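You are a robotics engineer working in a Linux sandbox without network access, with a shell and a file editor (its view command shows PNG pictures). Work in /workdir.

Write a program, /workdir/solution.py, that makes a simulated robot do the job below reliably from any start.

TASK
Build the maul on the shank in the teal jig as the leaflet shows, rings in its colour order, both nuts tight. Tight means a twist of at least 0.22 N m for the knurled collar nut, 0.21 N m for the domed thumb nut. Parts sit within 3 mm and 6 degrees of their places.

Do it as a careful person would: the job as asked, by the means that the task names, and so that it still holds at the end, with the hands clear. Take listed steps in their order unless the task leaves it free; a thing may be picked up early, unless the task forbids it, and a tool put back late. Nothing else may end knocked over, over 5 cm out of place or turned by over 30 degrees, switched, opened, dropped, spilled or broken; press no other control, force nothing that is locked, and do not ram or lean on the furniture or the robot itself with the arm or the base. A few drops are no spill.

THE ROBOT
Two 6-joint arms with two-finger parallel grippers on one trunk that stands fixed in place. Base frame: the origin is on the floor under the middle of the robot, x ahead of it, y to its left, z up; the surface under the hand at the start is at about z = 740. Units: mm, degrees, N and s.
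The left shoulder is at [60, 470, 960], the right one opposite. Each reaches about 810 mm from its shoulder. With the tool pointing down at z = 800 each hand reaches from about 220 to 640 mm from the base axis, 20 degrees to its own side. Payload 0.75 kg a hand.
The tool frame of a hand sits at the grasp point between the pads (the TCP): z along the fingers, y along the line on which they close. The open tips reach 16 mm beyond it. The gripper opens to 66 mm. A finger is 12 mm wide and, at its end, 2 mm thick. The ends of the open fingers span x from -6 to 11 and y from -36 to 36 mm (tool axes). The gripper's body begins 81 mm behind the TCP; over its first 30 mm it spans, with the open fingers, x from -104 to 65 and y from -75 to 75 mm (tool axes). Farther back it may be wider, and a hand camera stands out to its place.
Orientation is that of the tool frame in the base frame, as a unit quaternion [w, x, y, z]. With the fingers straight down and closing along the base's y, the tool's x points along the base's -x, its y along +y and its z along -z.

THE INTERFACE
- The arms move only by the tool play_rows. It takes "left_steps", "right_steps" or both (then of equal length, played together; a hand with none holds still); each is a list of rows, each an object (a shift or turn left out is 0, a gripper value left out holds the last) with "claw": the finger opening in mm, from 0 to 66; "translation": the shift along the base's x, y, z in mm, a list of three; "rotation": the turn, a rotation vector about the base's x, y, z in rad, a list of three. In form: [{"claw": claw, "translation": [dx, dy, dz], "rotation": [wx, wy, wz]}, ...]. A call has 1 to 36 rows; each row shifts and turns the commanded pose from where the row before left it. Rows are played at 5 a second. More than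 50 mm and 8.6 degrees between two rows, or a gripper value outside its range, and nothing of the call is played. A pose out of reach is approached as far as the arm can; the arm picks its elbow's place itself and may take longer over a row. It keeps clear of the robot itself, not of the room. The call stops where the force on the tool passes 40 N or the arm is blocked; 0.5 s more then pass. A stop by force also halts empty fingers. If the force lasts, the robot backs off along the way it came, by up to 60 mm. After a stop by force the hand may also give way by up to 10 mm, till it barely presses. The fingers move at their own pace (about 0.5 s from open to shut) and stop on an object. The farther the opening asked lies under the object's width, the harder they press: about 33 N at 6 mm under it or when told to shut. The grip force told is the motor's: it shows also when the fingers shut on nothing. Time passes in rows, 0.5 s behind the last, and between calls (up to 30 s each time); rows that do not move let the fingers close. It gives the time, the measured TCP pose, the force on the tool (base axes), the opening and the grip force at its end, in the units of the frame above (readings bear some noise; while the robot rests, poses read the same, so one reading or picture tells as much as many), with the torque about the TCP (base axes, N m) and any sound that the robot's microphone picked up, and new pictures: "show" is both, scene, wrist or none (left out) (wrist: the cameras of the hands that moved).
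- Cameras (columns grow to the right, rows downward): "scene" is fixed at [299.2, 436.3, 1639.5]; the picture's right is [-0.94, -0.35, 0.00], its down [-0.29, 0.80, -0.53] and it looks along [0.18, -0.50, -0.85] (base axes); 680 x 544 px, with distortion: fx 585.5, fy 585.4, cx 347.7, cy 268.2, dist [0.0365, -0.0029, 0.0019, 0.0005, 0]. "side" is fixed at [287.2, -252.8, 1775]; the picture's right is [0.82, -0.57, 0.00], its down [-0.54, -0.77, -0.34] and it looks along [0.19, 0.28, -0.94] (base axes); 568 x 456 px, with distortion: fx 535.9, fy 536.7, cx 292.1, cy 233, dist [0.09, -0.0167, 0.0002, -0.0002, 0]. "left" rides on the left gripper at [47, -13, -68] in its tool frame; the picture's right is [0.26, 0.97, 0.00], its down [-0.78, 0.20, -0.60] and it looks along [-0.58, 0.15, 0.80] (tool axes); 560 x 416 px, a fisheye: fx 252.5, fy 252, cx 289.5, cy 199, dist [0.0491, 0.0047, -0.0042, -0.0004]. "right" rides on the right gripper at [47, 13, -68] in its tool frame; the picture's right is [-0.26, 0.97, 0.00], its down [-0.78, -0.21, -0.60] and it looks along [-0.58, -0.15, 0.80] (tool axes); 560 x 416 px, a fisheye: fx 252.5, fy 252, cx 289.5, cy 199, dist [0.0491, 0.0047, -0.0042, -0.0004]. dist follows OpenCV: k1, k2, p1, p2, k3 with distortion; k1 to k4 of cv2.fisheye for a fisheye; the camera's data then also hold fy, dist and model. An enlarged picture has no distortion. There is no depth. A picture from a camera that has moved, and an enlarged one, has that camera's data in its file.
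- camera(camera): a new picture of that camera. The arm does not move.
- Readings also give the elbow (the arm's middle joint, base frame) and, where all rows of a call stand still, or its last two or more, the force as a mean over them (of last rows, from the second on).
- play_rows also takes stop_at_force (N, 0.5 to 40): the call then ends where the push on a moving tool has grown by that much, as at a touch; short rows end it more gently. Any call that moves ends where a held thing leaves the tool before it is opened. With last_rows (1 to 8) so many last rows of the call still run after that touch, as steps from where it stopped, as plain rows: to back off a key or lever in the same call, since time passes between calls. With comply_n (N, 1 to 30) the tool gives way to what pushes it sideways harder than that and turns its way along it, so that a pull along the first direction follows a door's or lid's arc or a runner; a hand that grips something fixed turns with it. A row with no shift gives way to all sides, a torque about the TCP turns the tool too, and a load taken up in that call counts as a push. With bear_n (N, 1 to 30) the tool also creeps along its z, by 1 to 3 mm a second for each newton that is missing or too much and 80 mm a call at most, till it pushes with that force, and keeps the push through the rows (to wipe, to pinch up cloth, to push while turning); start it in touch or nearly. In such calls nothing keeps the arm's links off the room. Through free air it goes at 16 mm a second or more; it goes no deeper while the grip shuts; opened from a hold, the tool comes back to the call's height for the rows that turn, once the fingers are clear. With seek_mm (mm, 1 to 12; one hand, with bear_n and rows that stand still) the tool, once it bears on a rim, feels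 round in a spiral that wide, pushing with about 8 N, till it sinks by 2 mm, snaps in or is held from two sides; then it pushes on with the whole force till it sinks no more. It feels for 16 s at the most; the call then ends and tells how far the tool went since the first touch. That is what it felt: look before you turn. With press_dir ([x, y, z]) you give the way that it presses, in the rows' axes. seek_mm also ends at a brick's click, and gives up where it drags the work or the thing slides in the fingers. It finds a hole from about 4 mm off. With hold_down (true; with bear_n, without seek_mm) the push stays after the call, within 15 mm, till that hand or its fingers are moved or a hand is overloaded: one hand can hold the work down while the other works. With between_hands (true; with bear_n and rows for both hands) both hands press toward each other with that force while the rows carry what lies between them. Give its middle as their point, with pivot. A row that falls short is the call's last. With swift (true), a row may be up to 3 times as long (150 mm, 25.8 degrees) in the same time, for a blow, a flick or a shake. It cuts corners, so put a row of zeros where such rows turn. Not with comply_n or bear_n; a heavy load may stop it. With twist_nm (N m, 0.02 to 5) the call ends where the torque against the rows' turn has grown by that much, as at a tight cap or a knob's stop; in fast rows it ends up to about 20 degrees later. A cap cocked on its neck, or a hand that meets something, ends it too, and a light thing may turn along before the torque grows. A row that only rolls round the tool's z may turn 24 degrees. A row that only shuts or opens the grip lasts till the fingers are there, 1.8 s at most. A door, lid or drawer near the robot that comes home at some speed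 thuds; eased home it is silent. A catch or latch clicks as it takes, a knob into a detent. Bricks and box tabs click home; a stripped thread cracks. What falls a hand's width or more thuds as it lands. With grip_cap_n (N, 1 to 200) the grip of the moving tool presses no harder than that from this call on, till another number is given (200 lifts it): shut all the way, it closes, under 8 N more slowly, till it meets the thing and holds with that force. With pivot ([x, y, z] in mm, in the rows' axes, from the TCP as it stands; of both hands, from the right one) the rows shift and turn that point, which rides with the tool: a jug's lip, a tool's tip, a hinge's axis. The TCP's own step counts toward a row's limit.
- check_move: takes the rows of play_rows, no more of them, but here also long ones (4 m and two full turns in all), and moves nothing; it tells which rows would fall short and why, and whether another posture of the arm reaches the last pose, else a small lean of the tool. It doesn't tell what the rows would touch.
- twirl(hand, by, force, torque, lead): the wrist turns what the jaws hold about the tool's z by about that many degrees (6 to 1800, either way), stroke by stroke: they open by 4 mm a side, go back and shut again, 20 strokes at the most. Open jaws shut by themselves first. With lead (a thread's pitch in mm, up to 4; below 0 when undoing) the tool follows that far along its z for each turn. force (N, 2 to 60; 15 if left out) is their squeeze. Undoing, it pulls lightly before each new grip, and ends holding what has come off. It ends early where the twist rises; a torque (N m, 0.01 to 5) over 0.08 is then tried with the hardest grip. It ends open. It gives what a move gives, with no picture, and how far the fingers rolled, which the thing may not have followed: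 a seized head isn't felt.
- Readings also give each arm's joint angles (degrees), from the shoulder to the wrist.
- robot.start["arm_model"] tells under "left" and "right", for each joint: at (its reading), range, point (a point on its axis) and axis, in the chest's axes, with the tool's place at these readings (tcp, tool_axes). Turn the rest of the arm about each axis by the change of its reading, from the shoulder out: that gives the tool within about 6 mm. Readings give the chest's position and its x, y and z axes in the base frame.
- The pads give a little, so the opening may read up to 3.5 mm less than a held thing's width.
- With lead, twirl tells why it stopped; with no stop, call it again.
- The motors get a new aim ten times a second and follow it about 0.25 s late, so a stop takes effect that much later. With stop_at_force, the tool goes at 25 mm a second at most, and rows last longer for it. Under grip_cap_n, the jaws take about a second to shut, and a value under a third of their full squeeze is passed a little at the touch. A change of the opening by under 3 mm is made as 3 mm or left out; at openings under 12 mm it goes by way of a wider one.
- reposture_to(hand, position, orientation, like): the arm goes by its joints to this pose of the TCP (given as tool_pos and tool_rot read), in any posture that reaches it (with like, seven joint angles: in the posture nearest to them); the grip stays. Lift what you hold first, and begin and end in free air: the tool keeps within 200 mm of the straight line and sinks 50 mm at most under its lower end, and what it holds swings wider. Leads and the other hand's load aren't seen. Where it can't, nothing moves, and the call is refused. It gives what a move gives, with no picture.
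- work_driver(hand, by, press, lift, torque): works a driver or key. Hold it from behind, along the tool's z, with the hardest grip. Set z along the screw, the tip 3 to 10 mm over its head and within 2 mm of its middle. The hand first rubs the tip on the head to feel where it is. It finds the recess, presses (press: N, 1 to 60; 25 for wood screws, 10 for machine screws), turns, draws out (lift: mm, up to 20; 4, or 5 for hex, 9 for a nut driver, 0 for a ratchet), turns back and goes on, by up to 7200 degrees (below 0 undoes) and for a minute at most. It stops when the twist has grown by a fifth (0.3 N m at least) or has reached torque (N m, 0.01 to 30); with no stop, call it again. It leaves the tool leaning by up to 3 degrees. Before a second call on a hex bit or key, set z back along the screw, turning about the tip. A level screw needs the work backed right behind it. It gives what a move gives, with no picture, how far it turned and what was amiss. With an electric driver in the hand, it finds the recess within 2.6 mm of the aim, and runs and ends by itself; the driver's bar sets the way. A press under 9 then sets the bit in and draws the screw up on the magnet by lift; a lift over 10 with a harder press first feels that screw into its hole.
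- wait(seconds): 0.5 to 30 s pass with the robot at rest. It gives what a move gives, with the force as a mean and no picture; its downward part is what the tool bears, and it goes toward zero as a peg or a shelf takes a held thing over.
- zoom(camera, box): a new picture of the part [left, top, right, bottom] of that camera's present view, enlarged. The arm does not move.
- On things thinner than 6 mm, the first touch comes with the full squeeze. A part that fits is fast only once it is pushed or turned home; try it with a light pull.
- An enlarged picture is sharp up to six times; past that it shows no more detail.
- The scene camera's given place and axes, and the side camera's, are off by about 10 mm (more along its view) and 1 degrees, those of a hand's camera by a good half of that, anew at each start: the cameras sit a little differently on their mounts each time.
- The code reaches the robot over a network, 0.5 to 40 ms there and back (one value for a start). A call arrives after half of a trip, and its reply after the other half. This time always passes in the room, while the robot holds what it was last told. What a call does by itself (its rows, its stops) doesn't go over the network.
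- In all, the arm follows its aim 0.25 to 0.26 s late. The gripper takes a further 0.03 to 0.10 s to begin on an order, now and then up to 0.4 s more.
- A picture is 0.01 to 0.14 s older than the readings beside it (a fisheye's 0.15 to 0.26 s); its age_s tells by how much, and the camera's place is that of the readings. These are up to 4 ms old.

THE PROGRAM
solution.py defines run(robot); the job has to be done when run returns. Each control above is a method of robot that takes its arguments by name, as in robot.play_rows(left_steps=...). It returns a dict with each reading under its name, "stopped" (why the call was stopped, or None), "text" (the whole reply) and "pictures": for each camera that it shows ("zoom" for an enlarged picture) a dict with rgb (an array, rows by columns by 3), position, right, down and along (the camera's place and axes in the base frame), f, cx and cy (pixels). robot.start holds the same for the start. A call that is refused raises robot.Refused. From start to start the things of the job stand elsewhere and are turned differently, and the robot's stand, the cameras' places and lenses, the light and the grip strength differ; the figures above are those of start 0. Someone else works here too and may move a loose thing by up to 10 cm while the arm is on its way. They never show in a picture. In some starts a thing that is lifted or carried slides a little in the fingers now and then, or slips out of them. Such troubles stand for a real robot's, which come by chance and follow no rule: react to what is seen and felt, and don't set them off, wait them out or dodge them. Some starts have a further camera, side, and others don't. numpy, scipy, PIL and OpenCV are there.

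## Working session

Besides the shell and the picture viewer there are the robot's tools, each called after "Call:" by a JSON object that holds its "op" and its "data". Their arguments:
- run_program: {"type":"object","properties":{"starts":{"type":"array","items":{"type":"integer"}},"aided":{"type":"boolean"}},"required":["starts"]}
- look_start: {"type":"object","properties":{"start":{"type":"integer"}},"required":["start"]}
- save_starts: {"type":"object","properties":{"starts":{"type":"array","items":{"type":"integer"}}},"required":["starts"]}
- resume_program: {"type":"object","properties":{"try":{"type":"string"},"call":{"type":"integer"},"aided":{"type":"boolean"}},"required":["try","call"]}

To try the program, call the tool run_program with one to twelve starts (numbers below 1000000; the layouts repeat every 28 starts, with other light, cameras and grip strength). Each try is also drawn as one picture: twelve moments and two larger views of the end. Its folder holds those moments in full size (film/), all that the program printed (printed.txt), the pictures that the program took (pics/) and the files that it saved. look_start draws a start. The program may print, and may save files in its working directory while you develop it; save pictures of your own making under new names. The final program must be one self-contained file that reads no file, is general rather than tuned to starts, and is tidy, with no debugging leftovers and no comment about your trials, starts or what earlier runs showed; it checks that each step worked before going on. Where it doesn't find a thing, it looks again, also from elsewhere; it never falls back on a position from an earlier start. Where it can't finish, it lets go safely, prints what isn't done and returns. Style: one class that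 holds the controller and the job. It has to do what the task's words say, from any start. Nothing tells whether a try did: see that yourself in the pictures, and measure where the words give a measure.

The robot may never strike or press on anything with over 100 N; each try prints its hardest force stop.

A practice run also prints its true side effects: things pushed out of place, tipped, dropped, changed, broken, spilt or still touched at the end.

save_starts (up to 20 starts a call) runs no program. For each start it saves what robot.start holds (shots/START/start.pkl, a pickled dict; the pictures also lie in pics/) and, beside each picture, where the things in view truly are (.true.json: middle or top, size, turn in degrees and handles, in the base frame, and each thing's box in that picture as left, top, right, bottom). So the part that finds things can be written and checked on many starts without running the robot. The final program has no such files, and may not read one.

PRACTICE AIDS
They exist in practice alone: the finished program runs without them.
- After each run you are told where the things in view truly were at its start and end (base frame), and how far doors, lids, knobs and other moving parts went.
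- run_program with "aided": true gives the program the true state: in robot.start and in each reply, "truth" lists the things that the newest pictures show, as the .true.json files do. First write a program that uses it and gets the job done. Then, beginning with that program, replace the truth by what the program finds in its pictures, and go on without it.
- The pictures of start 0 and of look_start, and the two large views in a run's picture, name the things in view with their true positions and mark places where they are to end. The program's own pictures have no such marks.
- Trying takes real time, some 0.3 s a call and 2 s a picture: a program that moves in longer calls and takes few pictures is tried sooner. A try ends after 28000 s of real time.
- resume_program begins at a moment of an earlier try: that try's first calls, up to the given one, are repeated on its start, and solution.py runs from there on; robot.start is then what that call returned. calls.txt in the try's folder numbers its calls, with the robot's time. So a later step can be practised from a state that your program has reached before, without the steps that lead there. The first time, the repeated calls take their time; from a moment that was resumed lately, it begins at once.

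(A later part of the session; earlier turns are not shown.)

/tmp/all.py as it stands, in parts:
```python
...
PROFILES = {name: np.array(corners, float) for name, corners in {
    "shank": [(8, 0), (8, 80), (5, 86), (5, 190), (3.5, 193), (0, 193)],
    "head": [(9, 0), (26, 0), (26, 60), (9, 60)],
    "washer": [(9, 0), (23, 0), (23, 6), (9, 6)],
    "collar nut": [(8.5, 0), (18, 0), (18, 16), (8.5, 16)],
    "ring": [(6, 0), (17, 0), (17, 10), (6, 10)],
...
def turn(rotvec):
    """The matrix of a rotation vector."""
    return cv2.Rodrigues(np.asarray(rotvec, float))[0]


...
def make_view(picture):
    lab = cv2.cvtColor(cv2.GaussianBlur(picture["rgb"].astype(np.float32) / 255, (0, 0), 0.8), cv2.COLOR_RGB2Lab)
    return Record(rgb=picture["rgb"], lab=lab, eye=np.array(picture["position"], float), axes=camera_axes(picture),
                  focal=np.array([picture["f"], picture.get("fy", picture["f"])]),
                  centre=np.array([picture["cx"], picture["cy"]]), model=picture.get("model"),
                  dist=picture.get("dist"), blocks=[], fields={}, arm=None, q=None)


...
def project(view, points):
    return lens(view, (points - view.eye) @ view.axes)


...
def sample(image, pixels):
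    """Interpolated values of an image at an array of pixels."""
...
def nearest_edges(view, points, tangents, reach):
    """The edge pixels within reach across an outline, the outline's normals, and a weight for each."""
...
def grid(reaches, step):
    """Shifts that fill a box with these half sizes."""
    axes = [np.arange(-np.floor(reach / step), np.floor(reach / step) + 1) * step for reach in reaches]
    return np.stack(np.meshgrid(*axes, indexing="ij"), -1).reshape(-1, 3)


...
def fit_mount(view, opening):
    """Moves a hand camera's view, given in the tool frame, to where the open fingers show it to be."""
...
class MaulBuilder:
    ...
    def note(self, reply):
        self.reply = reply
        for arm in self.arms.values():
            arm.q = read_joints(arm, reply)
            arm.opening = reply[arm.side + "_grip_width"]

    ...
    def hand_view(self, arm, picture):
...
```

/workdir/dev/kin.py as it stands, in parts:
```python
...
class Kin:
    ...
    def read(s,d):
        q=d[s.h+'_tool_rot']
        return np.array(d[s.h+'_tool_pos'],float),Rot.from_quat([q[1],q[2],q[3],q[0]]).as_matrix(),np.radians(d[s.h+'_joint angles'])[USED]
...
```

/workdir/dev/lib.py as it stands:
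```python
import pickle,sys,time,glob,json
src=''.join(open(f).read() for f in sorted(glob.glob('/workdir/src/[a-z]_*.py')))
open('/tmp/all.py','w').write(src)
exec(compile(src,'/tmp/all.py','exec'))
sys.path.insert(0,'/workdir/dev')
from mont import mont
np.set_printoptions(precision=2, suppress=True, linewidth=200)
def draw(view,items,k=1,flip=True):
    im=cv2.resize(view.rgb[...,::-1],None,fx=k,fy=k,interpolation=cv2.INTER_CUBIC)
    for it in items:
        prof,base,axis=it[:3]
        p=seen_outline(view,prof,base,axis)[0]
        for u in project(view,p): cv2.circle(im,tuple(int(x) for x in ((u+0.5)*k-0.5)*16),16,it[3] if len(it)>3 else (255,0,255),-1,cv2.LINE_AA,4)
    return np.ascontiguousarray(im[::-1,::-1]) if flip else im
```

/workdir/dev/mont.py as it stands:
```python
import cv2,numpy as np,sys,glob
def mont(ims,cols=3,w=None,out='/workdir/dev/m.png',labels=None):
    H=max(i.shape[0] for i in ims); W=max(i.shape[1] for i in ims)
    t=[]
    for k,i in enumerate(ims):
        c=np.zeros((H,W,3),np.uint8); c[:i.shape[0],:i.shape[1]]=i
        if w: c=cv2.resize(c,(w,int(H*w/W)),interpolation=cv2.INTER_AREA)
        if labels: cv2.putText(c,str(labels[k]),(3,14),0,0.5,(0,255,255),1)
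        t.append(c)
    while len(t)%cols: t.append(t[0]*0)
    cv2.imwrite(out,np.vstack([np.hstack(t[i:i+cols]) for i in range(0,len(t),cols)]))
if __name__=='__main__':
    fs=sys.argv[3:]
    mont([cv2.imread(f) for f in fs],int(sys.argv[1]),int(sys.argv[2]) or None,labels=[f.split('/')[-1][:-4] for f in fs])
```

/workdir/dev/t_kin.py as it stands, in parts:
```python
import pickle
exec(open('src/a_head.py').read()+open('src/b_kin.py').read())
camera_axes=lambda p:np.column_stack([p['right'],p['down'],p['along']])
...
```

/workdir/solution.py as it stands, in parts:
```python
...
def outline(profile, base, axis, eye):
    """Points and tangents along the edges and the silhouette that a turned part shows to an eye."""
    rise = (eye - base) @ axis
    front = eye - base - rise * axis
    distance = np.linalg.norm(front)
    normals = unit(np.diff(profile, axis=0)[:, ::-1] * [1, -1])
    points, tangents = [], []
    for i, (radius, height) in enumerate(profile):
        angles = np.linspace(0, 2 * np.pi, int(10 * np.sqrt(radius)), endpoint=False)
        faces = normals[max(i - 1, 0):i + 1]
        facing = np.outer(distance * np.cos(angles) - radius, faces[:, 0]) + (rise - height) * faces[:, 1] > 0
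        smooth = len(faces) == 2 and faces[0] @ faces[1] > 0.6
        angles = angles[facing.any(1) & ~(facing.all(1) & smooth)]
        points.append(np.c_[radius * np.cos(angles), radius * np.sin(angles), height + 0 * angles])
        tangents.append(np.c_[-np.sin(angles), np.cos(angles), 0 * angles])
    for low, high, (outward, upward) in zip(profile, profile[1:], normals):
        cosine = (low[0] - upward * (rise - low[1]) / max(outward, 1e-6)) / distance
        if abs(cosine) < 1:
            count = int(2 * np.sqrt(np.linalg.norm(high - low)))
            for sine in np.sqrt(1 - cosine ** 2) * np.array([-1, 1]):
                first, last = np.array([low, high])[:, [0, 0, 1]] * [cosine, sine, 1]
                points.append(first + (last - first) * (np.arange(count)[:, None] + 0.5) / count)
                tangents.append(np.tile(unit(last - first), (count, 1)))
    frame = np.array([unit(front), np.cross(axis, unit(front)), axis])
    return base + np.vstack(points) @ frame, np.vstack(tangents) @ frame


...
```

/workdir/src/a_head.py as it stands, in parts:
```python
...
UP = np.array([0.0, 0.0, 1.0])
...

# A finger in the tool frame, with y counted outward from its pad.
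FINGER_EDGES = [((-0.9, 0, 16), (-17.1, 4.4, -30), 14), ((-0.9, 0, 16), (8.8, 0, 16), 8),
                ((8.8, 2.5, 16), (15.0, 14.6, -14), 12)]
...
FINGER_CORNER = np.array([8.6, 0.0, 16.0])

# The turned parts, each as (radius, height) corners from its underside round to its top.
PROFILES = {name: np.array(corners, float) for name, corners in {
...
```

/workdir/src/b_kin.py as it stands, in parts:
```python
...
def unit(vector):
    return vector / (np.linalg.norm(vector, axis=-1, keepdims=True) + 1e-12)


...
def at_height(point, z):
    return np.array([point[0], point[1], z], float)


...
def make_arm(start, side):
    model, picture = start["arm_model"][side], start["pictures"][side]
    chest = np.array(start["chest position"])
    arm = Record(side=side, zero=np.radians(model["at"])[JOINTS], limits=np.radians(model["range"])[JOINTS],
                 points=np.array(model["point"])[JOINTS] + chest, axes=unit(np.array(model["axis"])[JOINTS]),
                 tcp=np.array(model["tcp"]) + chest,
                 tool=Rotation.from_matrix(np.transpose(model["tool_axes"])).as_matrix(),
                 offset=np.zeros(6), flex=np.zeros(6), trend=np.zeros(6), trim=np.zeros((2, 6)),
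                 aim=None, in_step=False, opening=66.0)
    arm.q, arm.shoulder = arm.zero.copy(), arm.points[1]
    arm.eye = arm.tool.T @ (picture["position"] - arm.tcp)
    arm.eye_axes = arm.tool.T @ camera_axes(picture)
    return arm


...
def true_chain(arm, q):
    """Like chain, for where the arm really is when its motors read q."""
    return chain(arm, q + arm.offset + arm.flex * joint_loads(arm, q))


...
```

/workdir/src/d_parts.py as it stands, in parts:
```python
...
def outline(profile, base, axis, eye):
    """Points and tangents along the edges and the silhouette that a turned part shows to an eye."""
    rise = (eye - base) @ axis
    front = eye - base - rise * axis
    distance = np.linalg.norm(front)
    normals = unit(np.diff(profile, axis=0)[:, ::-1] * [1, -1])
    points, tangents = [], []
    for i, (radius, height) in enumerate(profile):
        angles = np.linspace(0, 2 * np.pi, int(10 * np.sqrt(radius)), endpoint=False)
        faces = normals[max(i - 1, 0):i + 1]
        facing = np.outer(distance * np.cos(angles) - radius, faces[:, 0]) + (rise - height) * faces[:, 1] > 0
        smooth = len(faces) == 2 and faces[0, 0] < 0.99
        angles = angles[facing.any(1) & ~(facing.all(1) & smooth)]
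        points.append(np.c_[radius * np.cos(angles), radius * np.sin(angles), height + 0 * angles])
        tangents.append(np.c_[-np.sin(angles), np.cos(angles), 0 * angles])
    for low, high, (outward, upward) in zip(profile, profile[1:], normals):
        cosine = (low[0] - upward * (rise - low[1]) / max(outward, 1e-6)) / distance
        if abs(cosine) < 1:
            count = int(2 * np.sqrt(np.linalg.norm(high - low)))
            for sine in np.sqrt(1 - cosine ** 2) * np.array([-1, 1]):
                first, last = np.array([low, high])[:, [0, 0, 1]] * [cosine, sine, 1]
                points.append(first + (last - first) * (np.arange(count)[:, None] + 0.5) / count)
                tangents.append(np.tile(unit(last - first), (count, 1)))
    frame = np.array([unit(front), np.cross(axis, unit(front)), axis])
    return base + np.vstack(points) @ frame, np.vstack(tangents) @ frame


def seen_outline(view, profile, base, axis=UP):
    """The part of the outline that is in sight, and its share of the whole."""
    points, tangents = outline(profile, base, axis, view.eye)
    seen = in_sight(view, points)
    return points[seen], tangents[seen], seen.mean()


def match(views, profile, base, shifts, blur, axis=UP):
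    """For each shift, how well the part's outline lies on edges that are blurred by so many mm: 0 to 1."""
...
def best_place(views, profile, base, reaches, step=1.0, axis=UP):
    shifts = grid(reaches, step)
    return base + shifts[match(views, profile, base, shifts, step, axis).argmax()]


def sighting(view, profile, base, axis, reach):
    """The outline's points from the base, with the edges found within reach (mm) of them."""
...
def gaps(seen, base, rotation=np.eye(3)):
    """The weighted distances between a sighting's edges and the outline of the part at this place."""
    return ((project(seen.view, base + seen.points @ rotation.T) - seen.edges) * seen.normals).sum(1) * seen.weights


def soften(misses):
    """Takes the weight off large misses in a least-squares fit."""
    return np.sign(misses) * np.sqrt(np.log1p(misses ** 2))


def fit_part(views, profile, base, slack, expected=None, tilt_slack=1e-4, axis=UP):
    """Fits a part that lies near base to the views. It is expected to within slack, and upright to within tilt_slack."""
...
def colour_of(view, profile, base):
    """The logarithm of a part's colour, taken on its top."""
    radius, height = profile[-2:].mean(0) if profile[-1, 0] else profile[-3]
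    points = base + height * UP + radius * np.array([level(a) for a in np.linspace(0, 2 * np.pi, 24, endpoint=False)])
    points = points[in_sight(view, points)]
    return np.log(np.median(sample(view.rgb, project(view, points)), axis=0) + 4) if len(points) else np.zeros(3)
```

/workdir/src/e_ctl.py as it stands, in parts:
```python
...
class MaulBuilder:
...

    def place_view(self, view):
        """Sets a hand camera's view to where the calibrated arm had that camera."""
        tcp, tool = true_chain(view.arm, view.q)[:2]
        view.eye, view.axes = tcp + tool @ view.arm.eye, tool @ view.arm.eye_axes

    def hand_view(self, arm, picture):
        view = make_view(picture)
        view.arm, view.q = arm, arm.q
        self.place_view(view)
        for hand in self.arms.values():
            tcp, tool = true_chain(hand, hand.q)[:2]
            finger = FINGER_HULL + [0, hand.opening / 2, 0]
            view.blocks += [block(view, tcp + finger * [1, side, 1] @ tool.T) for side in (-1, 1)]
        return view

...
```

View /workdir/dev/m.png

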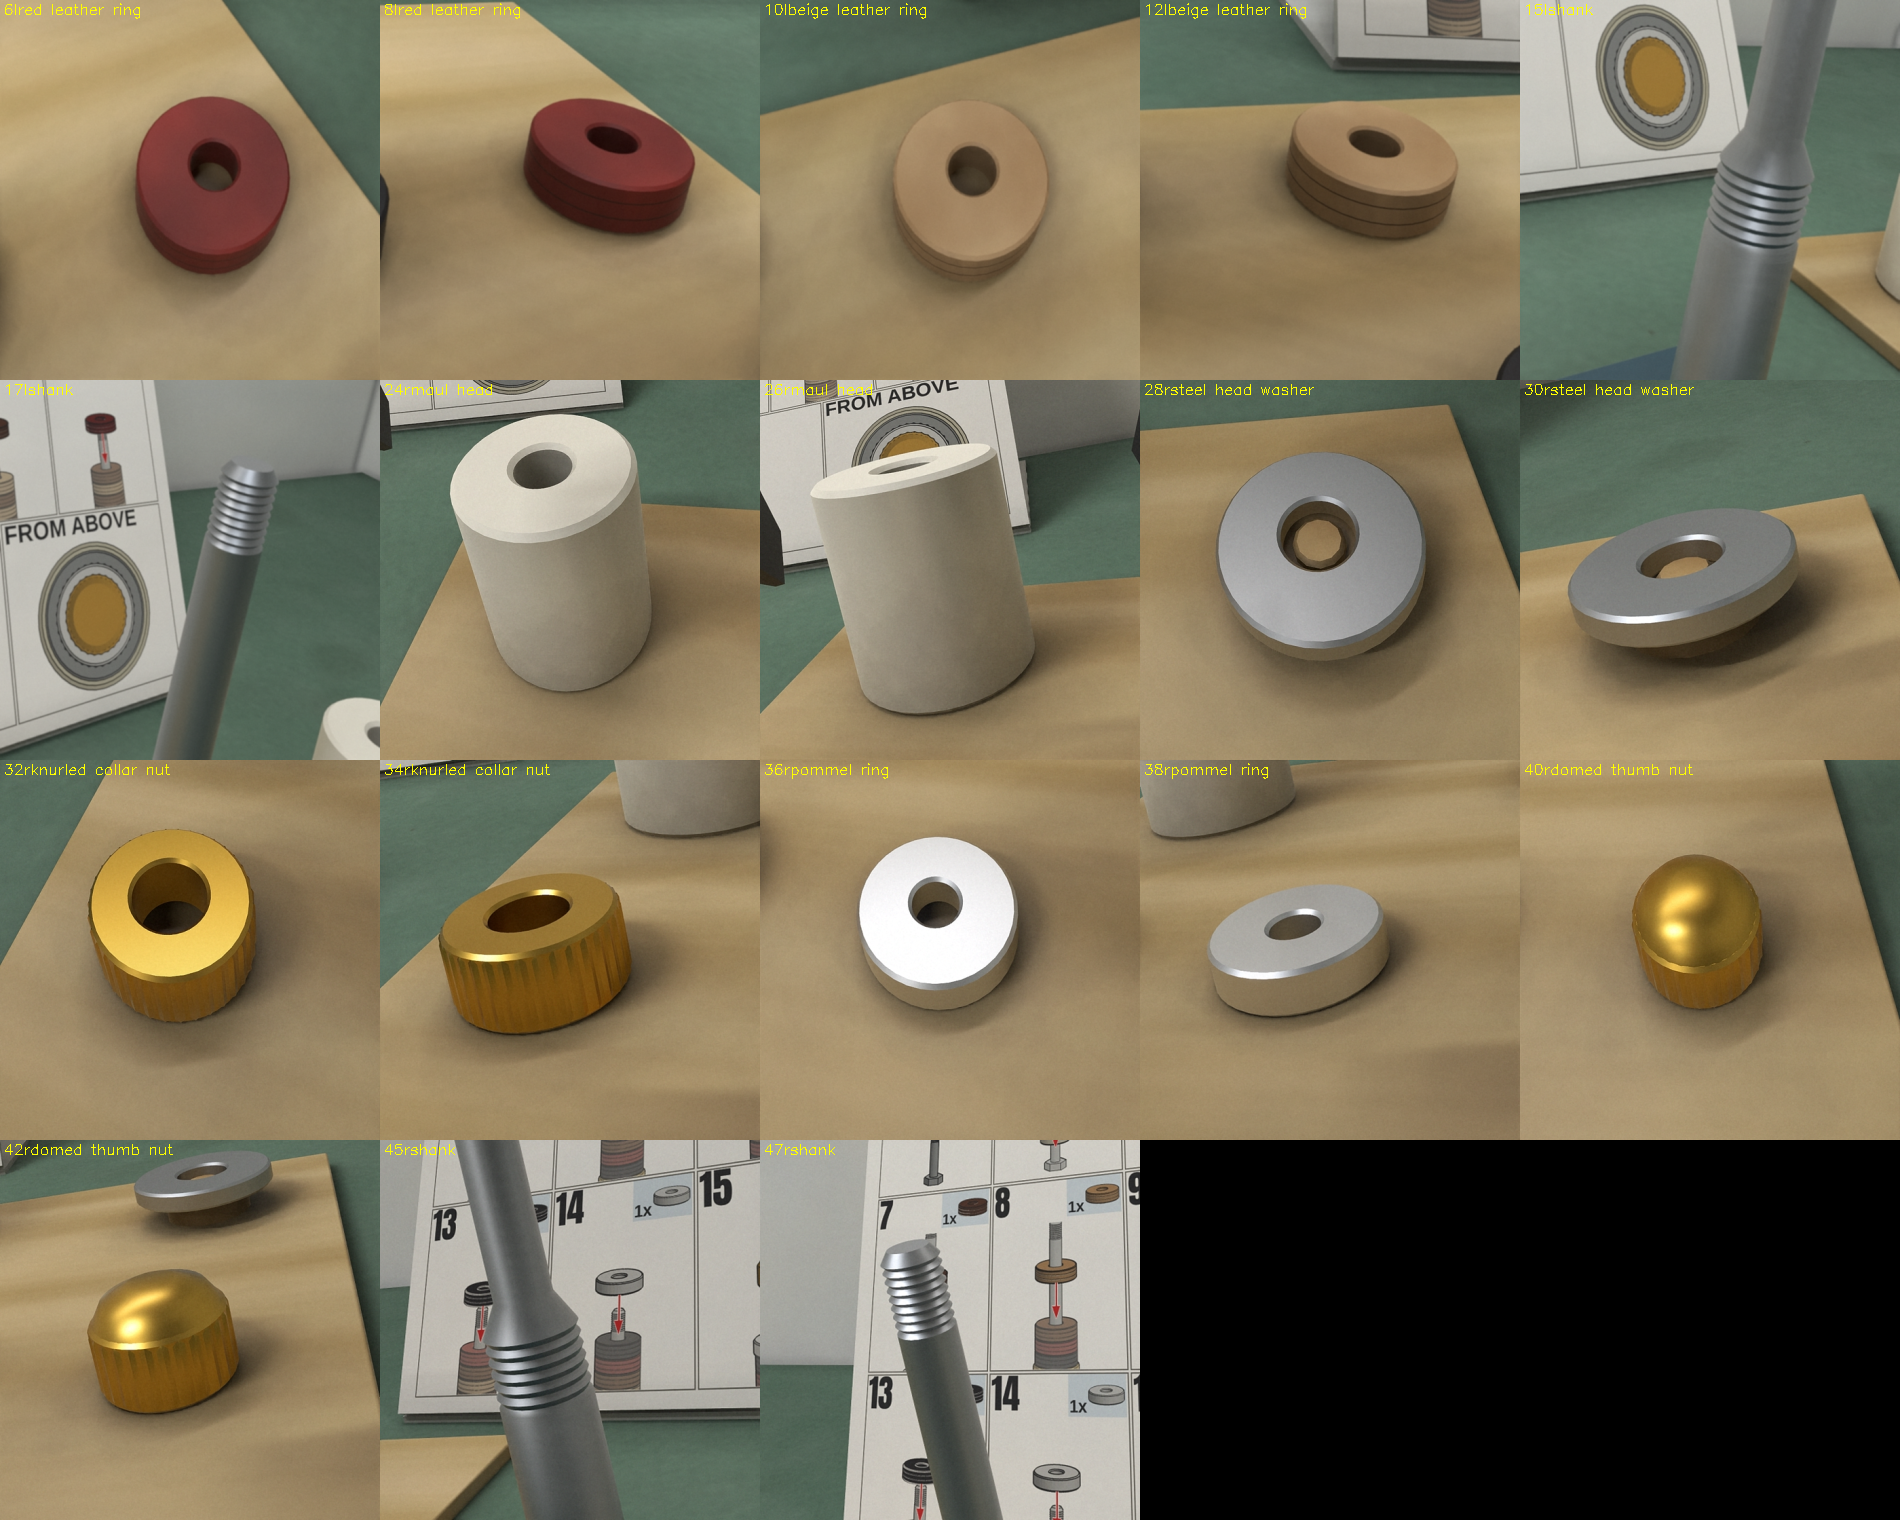

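```bash
cd /workdir && python3 - <<'E'
s=open('src/d_parts.py').read()
s=s.replace('''        smooth = len(faces) == 2 and faces[0] @ faces[1] > 0.6
''','''        smooth = len(faces) == 2 and faces[0, 0] < 0.99
''')
open('src/d_parts.py','w').write(s)
E
cat > dev/b3.py <<'E'
exec(open('/workdir/dev/lib.py').read())
def disc(R,h,c,b,c2): return np.array([(0,0),(R-c,0),(R,c),(R,h-c),(R-c,h),(b+c2,h),(b,h-c2)],float)
def dome(R,h,c,r1,r2,r3,r0): return np.array([(0,0),(R-c,0),(R,c),(R,h-c),(r0,h),(r1,16),(r2,18.5),(r3,20),(0,20)],float)
M={'red leather ring':(disc,[17,10,.8,5.5,.8]),'beige leather ring':(disc,[17,10,.8,5.5,.8]),'maul head':(disc,[26,60,1.5,8.5,1]),'steel head washer':(disc,[23,6,.8,8.5,.8]),'knurled collar nut':(disc,[17.8,16,1,8.3,.8]),'pommel ring':(disc,[18,9,1,5.5,.8]),'domed thumb nut':(dome,[13.8,13,.8,10.5,7.5,4,12.5])}
ims=[]
for s in (5,6):
    L=pickle.load(open(f'runs/011_start{s}/log.pkl','rb'))
    T={t['name']:np.r_[t['centre'][:2],t['foot_top_z'][0]] for t in L['start']['truth']}
    b=MaulBuilder(Record(start=L['start']))
    for a in b.arms.values():
        v=make_view(L['start']['pictures'][a.side]); v.eye,v.axes=a.eye,a.eye_axes
        fit_mount(v,a.opening); a.eye,a.eye_axes=v.eye,v.axes
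    for n,(fn,p) in M.items():
        V=[];F=[]
        for sh in L['shots']:
            if sh['tag']==n and not sh['picture'].get('model'):
                b.note(sh['reply']); v=b.hand_view(b.arms[sh['side']],sh['picture']); V.append(v)
                x=best_place([v],fn(*p),T[n],(20,20,12),2); x=best_place([v],fn(*p),x,(3,3,3),0.6)
                f=fit_part([v],fn(*p),x,np.ones(3)*20,tilt_slack=0.05); f=fit_part([v],fn(*p),f.base,np.ones(3)*20,tilt_slack=0.05,axis=f.axis); F.append(f)
        p=np.array(p,float); p0=p.copy()
        for reach in (4,3,2,2):
            S=[]
            for v,f in zip(V,F):
                pts,tg=outline(fn(*p),f.base,f.axis,v.eye)
                J=[]
                for k in range(1,len(p)):
                    q=p.copy(); q[k]+=1e-7; J.append((outline(fn(*q),f.base,f.axis,v.eye)[0]-pts)/1e-7)
                S.append((pts-f.base,np.array(J),nearest_edges(v,pts,tg,reach)))
            def res(x):
                r=[]
                for i,(v,f,(pts,J,(e,nn,w))) in enumerate(zip(V,F,S)):
                    c=x[5*i:5*i+5]; P=f.base+c[:3]+(pts+np.tensordot(x[10:],J,1))@turn([*c[3:],0]).T
                    r.append(soften(((project(v,P)-e)*nn).sum(1)*w/0.5))
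                return np.r_[np.concatenate(r),(p[1:]+x[10:]-p0[1:])/0.5]
            x=least_squares(res,np.zeros(9+len(p)),x_scale='jac').x; p[1:]+=x[10:]
            for i,f in enumerate(F): f.base=f.base+x[5*i:5*i+3]; f.axis=turn([*x[5*i+3:5*i+5],0])@f.axis
        print(s,n,p,[ (f.base-T[n]).round(1).tolist() for f in F],np.degrees(F[0].axis[:2]),np.degrees(F[1].axis[:2]))
        if s==5: ims+=[draw(v,[(fn(*p),f.base,f.axis)]) for v,f in zip(V[1:],F[1:])]
    for sh in L['shots']:
        if sh['tag']=='shank' and not sh['picture'].get('model') and s==5:
            b.note(sh['reply']); v=b.hand_view(b.arms[sh['side']],sh['picture']); w=b.hand_view(b.arms[sh['side']],prev['picture'])
            P=PROFILES['shank']
            x=best_place([w,v],P,np.array([515,-80,765.]),(20,20,12),1.5); f=fit_part([w,v],P,x,np.ones(3)*20,tilt_slack=0.05); print(f)
            ims.append(draw(v,[(P,f.base,f.axis)]))
        prev=sh
mont(ims,4,480)
E
python3 dev/b3.py
```

```text
5 red leather ring [17.   10.22  0.7   5.31  0.65] [[1.2, -4.5, 0.4], [-3.2, -7.7, 3.4]] [-2.58 -0.54] [-2.  -0.3]
5 beige leather ring [17.   10.19  0.78  5.33  0.74] [[1.0, -3.6, 1.1], [-3.1, -7.6, 3.8]] [-1.83 -1.06] [-1.93 -0.5 ]
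5 maul head [26.   59.94  1.53  8.34  1.54] [[-0.5, 1.5, -0.5], [-1.8, 6.0, -1.2]] [-0.4   1.31] [-0.34  1.19]
5 steel head washer [23.    6.06  0.82  8.35  0.82] [[-0.2, 0.2, -0.5], [-0.5, 5.2, -1.2]] [-0.15  1.27] [-0.18  1.32]
5 knurled collar nut [17.8  15.76  0.84  8.24  0.82] [[-1.0, 1.2, 1.6], [-4.0, 5.2, 0.1]] [-0.26  1.25] [-0.32  1.09]
5 pommel ring [18.    9.07  0.86  5.36  0.84] [[0.7, 0.2, -0.7], [-1.6, 5.9, -1.6]] [-0.29  1.17] [-0.27  1.07]
5 domed thumb nut [13.8  13.24  0.83 11.3   7.61  3.77 13.23] [[-2.5, 0.6, 3.7], [-6.4, 5.0, 1.7]] [1.59 0.46] [0.66 1.03]
namespace(base=array([516.57, -93.94, 760.98]), axis=array([-0.04,  0.  ,  1.  ]), score=np.float64(0.45637328258004906), share=np.float64(1.0))
namespace(base=array([521.45, -91.18, 757.39]), axis=array([-0.05,  0.01,  1.  ]), score=np.float64(0.3997887612104999), share=np.float64(0.6643835616438356))
namespace(base=array([521.07, -70.33, 756.36]), axis=array([-0.01,  0.02,  1.  ]), score=np.float64(0.42199497708391076), share=np.float64(1.0))
namespace(base=array([534.42, -68.21, 759.7 ]), axis=array([-0.01,  0.03,  1.  ]), score=np.float64(0.3615020864914635), share=np.float64(0.823943661971831))
6 red leather ring [17.   10.27  0.72  5.33  0.68] [[0.6, -1.6, -2.2], [-7.9, -10.2, -0.9]] [-3.37 -2.68] [-2.43 -1.98]
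6 beige leather ring [17.   10.13  0.73  5.33  0.69] [[0.8, -1.5, -1.7], [-8.3, -12.7, -0.7]] [-2.64 -3.67] [-2.45 -2.63]
6 maul head [26.   59.92  1.54  8.29  1.58] [[-4.1, 2.5, -5.8], [-10.3, 23.9, -7.4]] [0.12 4.88] [0.59 3.07]
6 steel head washer [23.    5.67  0.64  8.33  0.63] [[-3.7, 4.3, -3.9], [-18.0, 25.1, -0.7]] [0.98 4.17] [-3.04 -0.39]
6 knurled collar nut [17.8  15.72  0.88  8.2   0.88] [[-3.6, 0.4, -3.0], [-14.9, 19.1, -6.2]] [-0.24  4.96] [0.45 3.44]
6 pommel ring [18.    9.11  0.91  5.34  0.9 ] [[-2.6, 2.8, -4.7], [-11.0, 21.4, -6.8]] [0.06 4.25] [0.68 2.74]
6 domed thumb nut [13.8  12.65  0.42 11.07  6.4   3.49 13.52] [[-6.4, 3.5, 0.9], [-14.3, 22.2, -2.1]] [1.87 4.37] [-1.3   1.16]
```

View /workdir/dev/m.png

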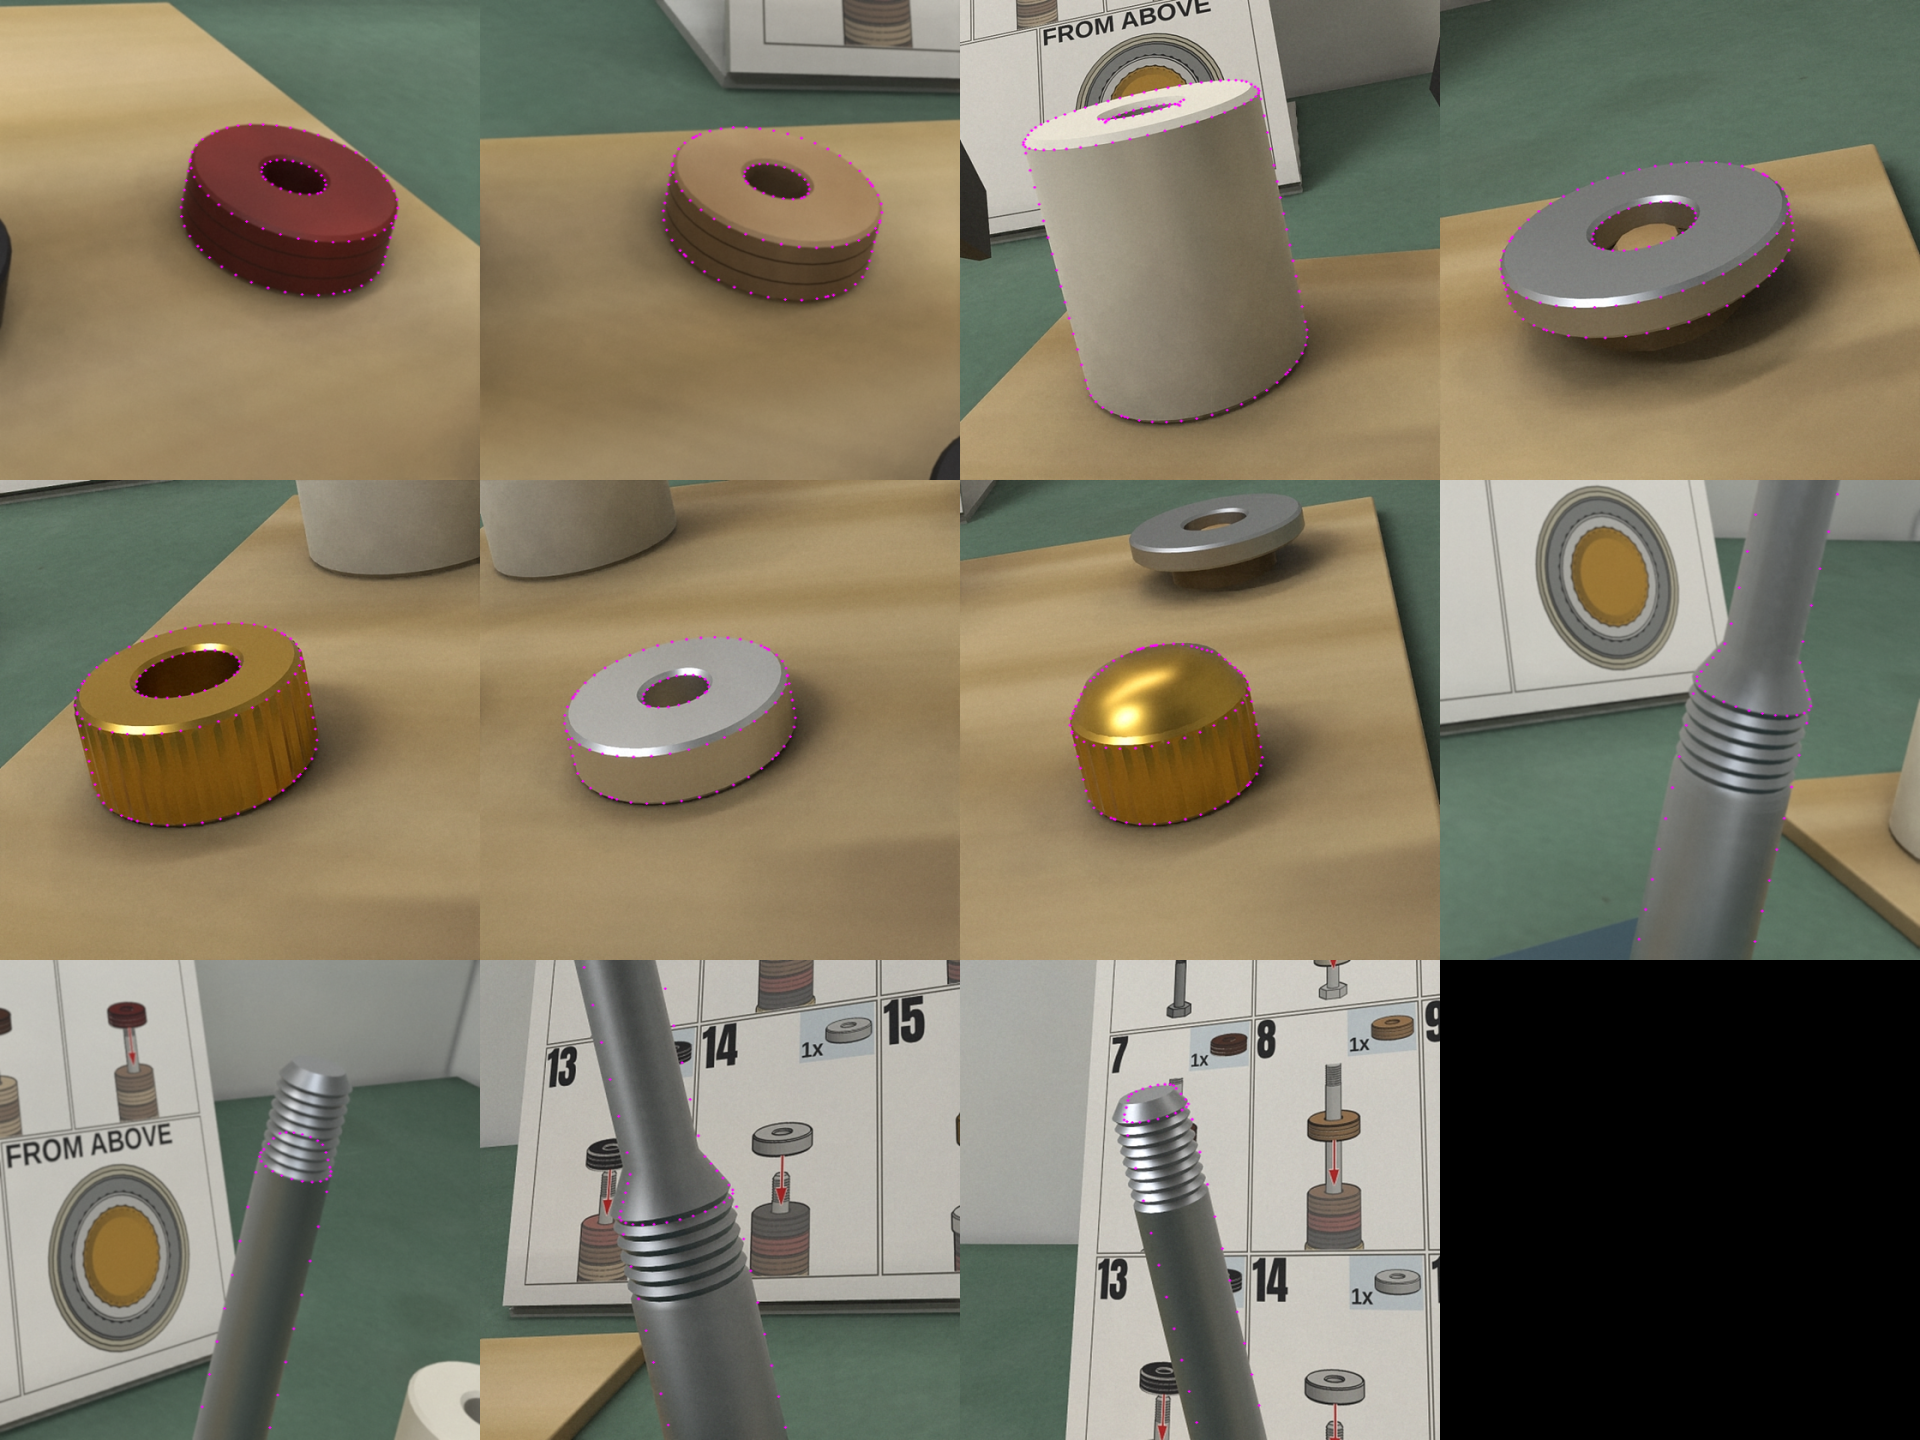

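```bash
cd /workdir && python3 - <<'E'
s=open('src/a_head.py').read()
a=s.index('# The turned parts')
s=s[:a]+'''
def disc(radius, height, bore, chamfer=0.8):
    """The profile of a turned part with a bore: (radius, height) corners from its underside round to its top."""
    return np.array([(0, 0), (radius - chamfer, 0), (radius, chamfer), (radius, height - chamfer),
                     (radius - chamfer, height), (bore + chamfer, height), (bore, height - chamfer)])


PROFILES = {
    "head": disc(26, 60, 8.3, chamfer=1.5),
    "washer": disc(23, 6, 8.3),
    "collar nut": disc(18, 16, 8.3),
    "ring": disc(17, 10, 5.3, chamfer=0.7),
    "pommel": disc(18, 9, 5.3),
    "thumb nut": np.array([(0, 0), (13.2, 0), (14, 0.8), (14, 12.4), (11.3, 16.2), (7.6, 18.6), (3.8, 20), (0, 20)]),
}
SHANK = np.array([(8, 0), (8, 80), (5, 86), (5, 190), (3.5, 193), (0, 193)], float)
'''
open('src/a_head.py','w').write(s)
s=open('src/d_parts.py').read()
s=s.replace('''    radius, height = profile[-2:].mean(0) if profile[-1, 0] else profile[-3]
''','''    radius, height = profile[4:6].mean(0)
''')
s+='''

def place_view(view):
    """Sets a hand camera's view to where the calibrated arm had that camera."""
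    tcp, tool = true_chain(view.arm, view.q)[:2]
    view.eye, view.axes = tcp + tool @ view.arm.eye, tool @ view.arm.eye_axes


def calibrate(arm, sightings):
    """Fits the arm's joint errors, its camera's turn on the mount and the things' places to all sightings."""
    things = list({id(seen.thing): seen.thing for seen in sightings}.values())
    views = list({id(seen.view): seen.view for seen in sightings}.values())

    def misses(values):
        errors = values[:12] * ERROR_SPREAD
        arm.offset, arm.flex[[1, 2, 4]], mount = errors[:6], errors[6:9], turn(errors[9:])
        arm.eye, arm.eye_axes = FINGER_CORNER + mount @ (arm.mount[0] - FINGER_CORNER), mount @ arm.mount[1]
        for view in views:
            place_view(view)
        for thing, place in zip(things, values[12:].reshape(-1, 2)):
            thing.base = at_height(place, thing.base[2])
        return np.r_[soften(np.concatenate([gaps(seen, seen.thing.base) for seen in sightings]), 2.0) / 6, values[:12]]

    values = np.concatenate([arm.errors] + [thing.base[:2] for thing in things])
    values = least_squares(misses, values, x_scale="jac", ftol=1e-4, max_nfev=40).x
    arm.errors = values[:12]
    return np.median(np.abs(misses(values))) * 6
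'''
s=s.replace('''def soften(misses):''','''def soften(misses, scale=1.0):''').replace('np.sign(misses) * np.sqrt(np.log1p(misses ** 2))','np.sign(misses) * scale * np.sqrt(np.log1p((misses / scale) ** 2))')
open('src/d_parts.py','w').write(s)
s=open('src/a_head.py').read()
s=s.replace('''
# A finger in''','''# How far off the six joints, the flex of three of them and the turn of the hand camera may be.
ERROR_SPREAD = np.radians([0.3, 1.2, 1.5, 2, 2, 2, 0.12, 0.12, 0.3, 0.35, 0.35, 0.35])

# A finger in''')
open('src/a_head.py','w').write(s)
s=open('src/b_kin.py').read()
s=s.replace("offset=np.zeros(6), flex","errors=np.zeros(12), offset=np.zeros(6), flex")
open('src/b_kin.py','w').write(s)
s=open('src/e_ctl.py').read()
a=s.index('    def place_view'); b=s.index('    def hand_view')
s=s[:a]+s[b:]
s=s.replace('self.place_view','place_view')
open('src/e_ctl.py','w').write(s)
E
cat >> dev/lib.py <<'E'
def kind(n):
    for k in ('washer','head','collar nut','pommel','thumb nut','leather ring'):
        if k in n: return 'ring' if 'leather' in k else k
def builder(start):
    b=MaulBuilder(Record(start=start))
    for a in b.arms.values():
        v=make_view(start['pictures'][a.side]); v.eye,v.axes=a.eye,a.eye_axes
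        fit_mount(v,a.opening); a.eye,a.eye_axes=a.mount=v.eye,v.axes
    return b
E
cat > dev/b4.py <<'E'
exec(open('/workdir/dev/lib.py').read())
ims=[]
for s in (5,6):
    L=pickle.load(open(f'runs/011_start{s}/log.pkl','rb'))
    b=builder(L['start'])
    for a in b.arms.values():
        things=[Record(name=t['name'],profile=PROFILES[kind(t['name'])],base=np.r_[t['centre'][:2],t['foot_top_z'][0]],true=np.array(t['centre'][:2])) for t in L['start']['truth'] if kind(t['name']) and (t['centre'][1]>-80)==(a.side=='left')]
        S=[]
        for sh in L['shots']:
            if sh['side']!=a.side: continue
            b.note(sh['reply']); v=b.hand_view(a,sh['picture'])
            if sh['tag'] in('home','survey'):
                t0=time.time()
                near=[t for t in things if seen_outline(v,t.profile,t.base)[2]>0.6]
                G=grid((30,30,0),2.5); sh0=G[sum(match([v],t.profile,t.base,G,2.5) for t in near).argmax()]
                sc=[]
                for t in near:
                    f=fit_part([v],t.profile,best_place([v],t.profile,t.base+sh0,(10,10,0)),np.array([10,10,5])); sc.append(f.score)
                    if f.score>0.45 and f.share>0.6:
                        e=sighting(v,t.profile,f.base,UP,0.8); e.thing=t; S.append(e)
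                t1=time.time(); r=calibrate(a,S); print(s,a.side,sh0,np.array(sc),round(r,2),np.degrees(a.errors*ERROR_SPREAD),round(t1-t0,1),round(time.time()-t1,1))
            elif sh['tag']!='shank' and not sh['picture'].get('model'):
                t=[t for t in things if t.name==sh['tag']][-1]
                f=fit_part([v],t.profile,best_place([v],t.profile,t.base,(5,5,0)),np.array([10,10,10]),tilt_slack=0.05)
                print('    ',t.name,f.base-t.base,np.degrees(f.axis[:2]),round(f.score,2))
            elif not sh['picture'].get('model'):
                P=np.r_[np.array([515,-80])+np.mean([t.base[:2]-t.true for t in things],0),0]; z0=840 if v.eye[2]<950 else 945
                side=unit(np.cross(UP,P-v.eye)); u,z=np.meshgrid(np.arange(-14,14,0.0625),np.arange(z0+20,z0-20,-0.0625))
                im=np.ascontiguousarray(sample(v.rgb,project(v,P+u[...,None]*side+z[...,None]*UP))[...,::-1])
                for k in range(0,640,80): cv2.line(im,(0,k),(30,k),(0,255,255),1); cv2.putText(im,str(z0+20-k//16),(32,k+4),0,0.4,(0,255,255))
                for r in (-8,-5,0,5,8): im[::8,int((r+14)*16)]=(255,0,255)
                ims.append(im)
        print(np.array([t.base[:2]-t.true for t in things]).T)
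mont(ims,4)
E
python3 dev/b4.py
```

```text
5 left [10.   2.5 -0. ] [0.75 0.52 0.68] 0.51 [ 0.   -0.09 -0.14  0.28 -0.19  0.05 -0.   -0.   -0.    0.01 -0.01 -0.  ] 0.1 0.0
5 left [-5.  -2.5 -0. ] [0.8  0.44] 0.53 [-0.   -0.25  0.2   1.33  0.92 -1.37 -0.03  0.01  0.01  0.06  0.02  0.04] 0.1 0.1
5 left [ 0. -5. -0.] [0.71 0.79 0.71 0.58 0.77 0.75 0.67 0.68] 0.61 [-0.    0.29 -0.13  1.43  1.69 -1.31 -0.06 -0.07  0.08  0.06 -0.25  0.04] 0.3 0.3
5 left [ 2.5 -2.5 -0. ] [0.78 0.81 0.62 0.76 0.75 0.79] 0.67 [-0.   -0.56  0.21  1.61  1.8  -0.92  0.04 -0.05 -0.01 -0.03 -0.44  0.01] 0.3 0.2
5 left [-5.  -2.5 -0. ] [0.76 0.63 0.74 0.65 0.75 0.75] 0.92 [-0.   -0.12 -0.02  1.67  1.83 -0.91 -0.   -0.07  0.01 -0.11 -0.37 -0.07] 0.2 0.5
     red leather ring [-3.3   1.82  1.6 ] [-0.91 -0.32] 0.78
     red leather ring [-3.16  1.99  1.49] [-0.75 -0.5 ] 0.79
     beige leather ring [-5.59 -6.9  -0.21] [-2.45  1.15] 0.57
     beige leather ring [-7.6  -6.36  2.05] [-0.58 -0.53] 0.65
[[-2.91 -3.74 -5.14 -5.52 -1.52  0.   -4.41 -3.95 -3.88]
 [-6.91 -3.54 -6.75 -5.89 -4.14  0.   -5.73 -7.52 -6.08]]
5 right [ 2.5 -2.5 -0. ] [0.72 0.84 0.84 0.71] 0.61 [ 0.   -0.21 -0.31  0.64 -0.22  0.11 -0.01 -0.01 -0.   -0.02 -0.01  0.  ] 0.1 0.1
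5 right [-2.5  0.  -0. ] [0.86 0.84 0.68] 0.73 [-0.   -0.03 -0.68  1.03  0.21  1.29  0.01 -0.01  0.01  0.02  0.01  0.04] 0.1 0.1
5 right [ 2.5  2.5 -0. ] [0.58 0.62 0.7  0.74 0.71] 0.71 [-0.01 -0.18  0.23  1.15 -0.19  1.27  0.01 -0.05  0.03  0.12 -0.08  0.04] 0.2 0.2
5 right [ 0.  0. -0.] [0.79 0.76 0.77] 0.78 [-0.01 -0.18  0.21  1.12 -0.18  1.13 -0.   -0.04  0.02  0.1  -0.1   0.03] 0.2 0.1
5 right [ 0.  0. -0.] [0.72 0.65 0.77 0.69] 0.72 [-0.01 -0.39  0.38  1.12 -0.2   1.11  0.02 -0.01 -0.    0.05 -0.18  0.02] 0.2 0.2
     maul head [-1.07 -0.2   0.3 ] [-0.2  -0.13] 0.8
     maul head [-0.95 -0.09  0.1 ] [-0.18 -0.23] 0.69
     steel head washer [ 0.   -0.4   0.11] [-0.23  0.19] 0.73
     steel head washer [-0.06 -0.14  0.24] [-0.32  0.04] 0.74
     knurled collar nut [-0.18  0.1   0.74] [-0.   -0.21] 0.68
     knurled collar nut [-0.29  0.04  0.42] [-0.11 -0.11] 0.73
     pommel ring [ 0.5  -1.02 -0.23] [-0.26 -0.13] 0.78
     pommel ring [-0.18  0.01 -0.28] [-0.25 -0.13] 0.75
     domed thumb nut [-1.56 -0.15  3.03] [1.69 0.  ] 0.7
     domed thumb nut [-3.54 -0.21  2.22] [-0.89 -0.12] 0.59
[[-0.91 -1.18 -1.4  -2.04 -1.36]
 [ 4.84  3.83  3.84  4.14  3.19]]
6 left [ 2.5 15.  -0. ] [0.77 0.55 0.73 0.74 0.77] 0.52 [ 0.   -0.26 -0.4   1.84 -0.46  0.33 -0.01 -0.01 -0.    0.06 -0.01 -0.01] 0.2 0.1
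6 left [-5.  -2.5 -0. ] [0.82 0.62 0.23 0.76 0.8  0.84] 0.55 [-0.   -0.06 -0.4   3.44  0.41 -0.19  0.    0.    0.02  0.14  0.02  0.  ] 0.2 0.1
6 left [ 0.  -2.5 -0. ] [0.76 0.82 0.6  0.77 0.78 0.74 0.39 0.81] 0.51 [-0.    0.09 -0.44  3.62  0.5  -0.01 -0.02 -0.01  0.04  0.15 -0.03 -0.  ] 0.3 0.3
6 left [ 0.  0. -0.] [0.76 0.82 0.77 0.21 0.74 0.79 0.84] 0.56 [-0.   -0.16 -0.19  3.66  0.46 -0.03 -0.   -0.01 -0.05  0.08 -0.17 -0.03] 0.3 0.2
6 left [-2.5  2.5 -0. ] [0.78 0.45 0.66 0.76 0.76 0.77 0.31 0.83] 0.79 [-0.01 -0.51  0.01  3.86  0.56  0.23  0.03 -0.01  0.26 -0.23 -0.09 -0.16] 0.3 0.7
     red leather ring [-0.15  0.83  1.12] [-0.67 -0.39] 0.8
     red leather ring [1.09 2.22 1.52] [-0.35 -0.27] 0.81
     beige leather ring [-0.5  -4.83 -1.64] [-0.27 -0.22] 0.07
     beige leather ring [-6.69 -2.55  1.11] [ 0.41 -0.88] 0.09
[[ -7.51  -4.05 -11.74  -9.13  -3.46   0.    -7.13  -9.57   0.    -6.22]
 [-12.48 -10.45  -9.28  -9.96 -11.76   0.    -9.99 -11.75   0.   -10.48]]
6 right [  5.  -22.5  -0. ] [0.7  0.83 0.77 0.69] 0.81 [ 0.   -0.27 -0.41  2.12 -0.53  0.39 -0.01 -0.01 -0.   -0.07 -0.01  0.01] 0.1 0.1
6 right [-7.5  5.  -0. ] [0.75 0.85 0.77 0.7 ] 0.69 [-0.    0.09 -0.96  5.11 -1.29  0.31  0.   -0.02 -0.   -0.12  0.    0.01] 0.2 0.1
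6 right [ 2.5  7.5 -0. ] [0.12 0.67 0.66 0.67 0.68] 0.81 [-0.   -1.02  0.99  6.07 -1.3  -1.73 -0.01 -0.06  0.03  0.31 -0.2  -0.05] 0.2 0.1
6 right [ 2.5  0.  -0. ] [0.81 0.75 0.72] 0.95 [-0.01 -1.73  1.65  5.87 -1.05 -2.2   0.03 -0.06 -0.35 -0.24 -0.52 -0.13] 0.2 0.2
6 right [ 0. -5. -0.] [0.13 0.68 0.83 0.79 0.68] 1.0 [-0.01 -0.02  0.17  5.45 -1.18 -0.38 -0.04 -0.15  0.01 -0.08 -0.2  -0.07] 0.2 0.7
     maul head [ 3.9   4.7  -2.78] [-0.    0.77] 0.05
     maul head [-5.38  2.08  0.79] [-0.53  1.41] 0.05
     steel head washer [-1.29 -0.9   2.11] [-0.36  0.17] 0.74
     steel head washer [-2.88  2.24  1.64] [-0.11 -0.17] 0.77
     knurled collar nut [ 0.07 -1.62  2.07] [-0.33  0.24] 0.71
     knurled collar nut [-2.16 -0.02  0.49] [-0.07  0.34] 0.78
     pommel ring [-0.16 -0.64  0.82] [-0.2  -0.01] 0.79
     pommel ring [-1.53 -0.86  0.13] [-0.16  0.15] 0.81
     domed thumb nut [-2.2  -1.07  4.33] [1.74 0.78] 0.71
     domed thumb nut [-5.   -1.57  2.3 ] [-0.71  0.2 ] 0.56
[[ 0.    5.25  1.57 -0.51  2.49]
 [ 0.   18.21 18.08 19.85 16.37]]
```

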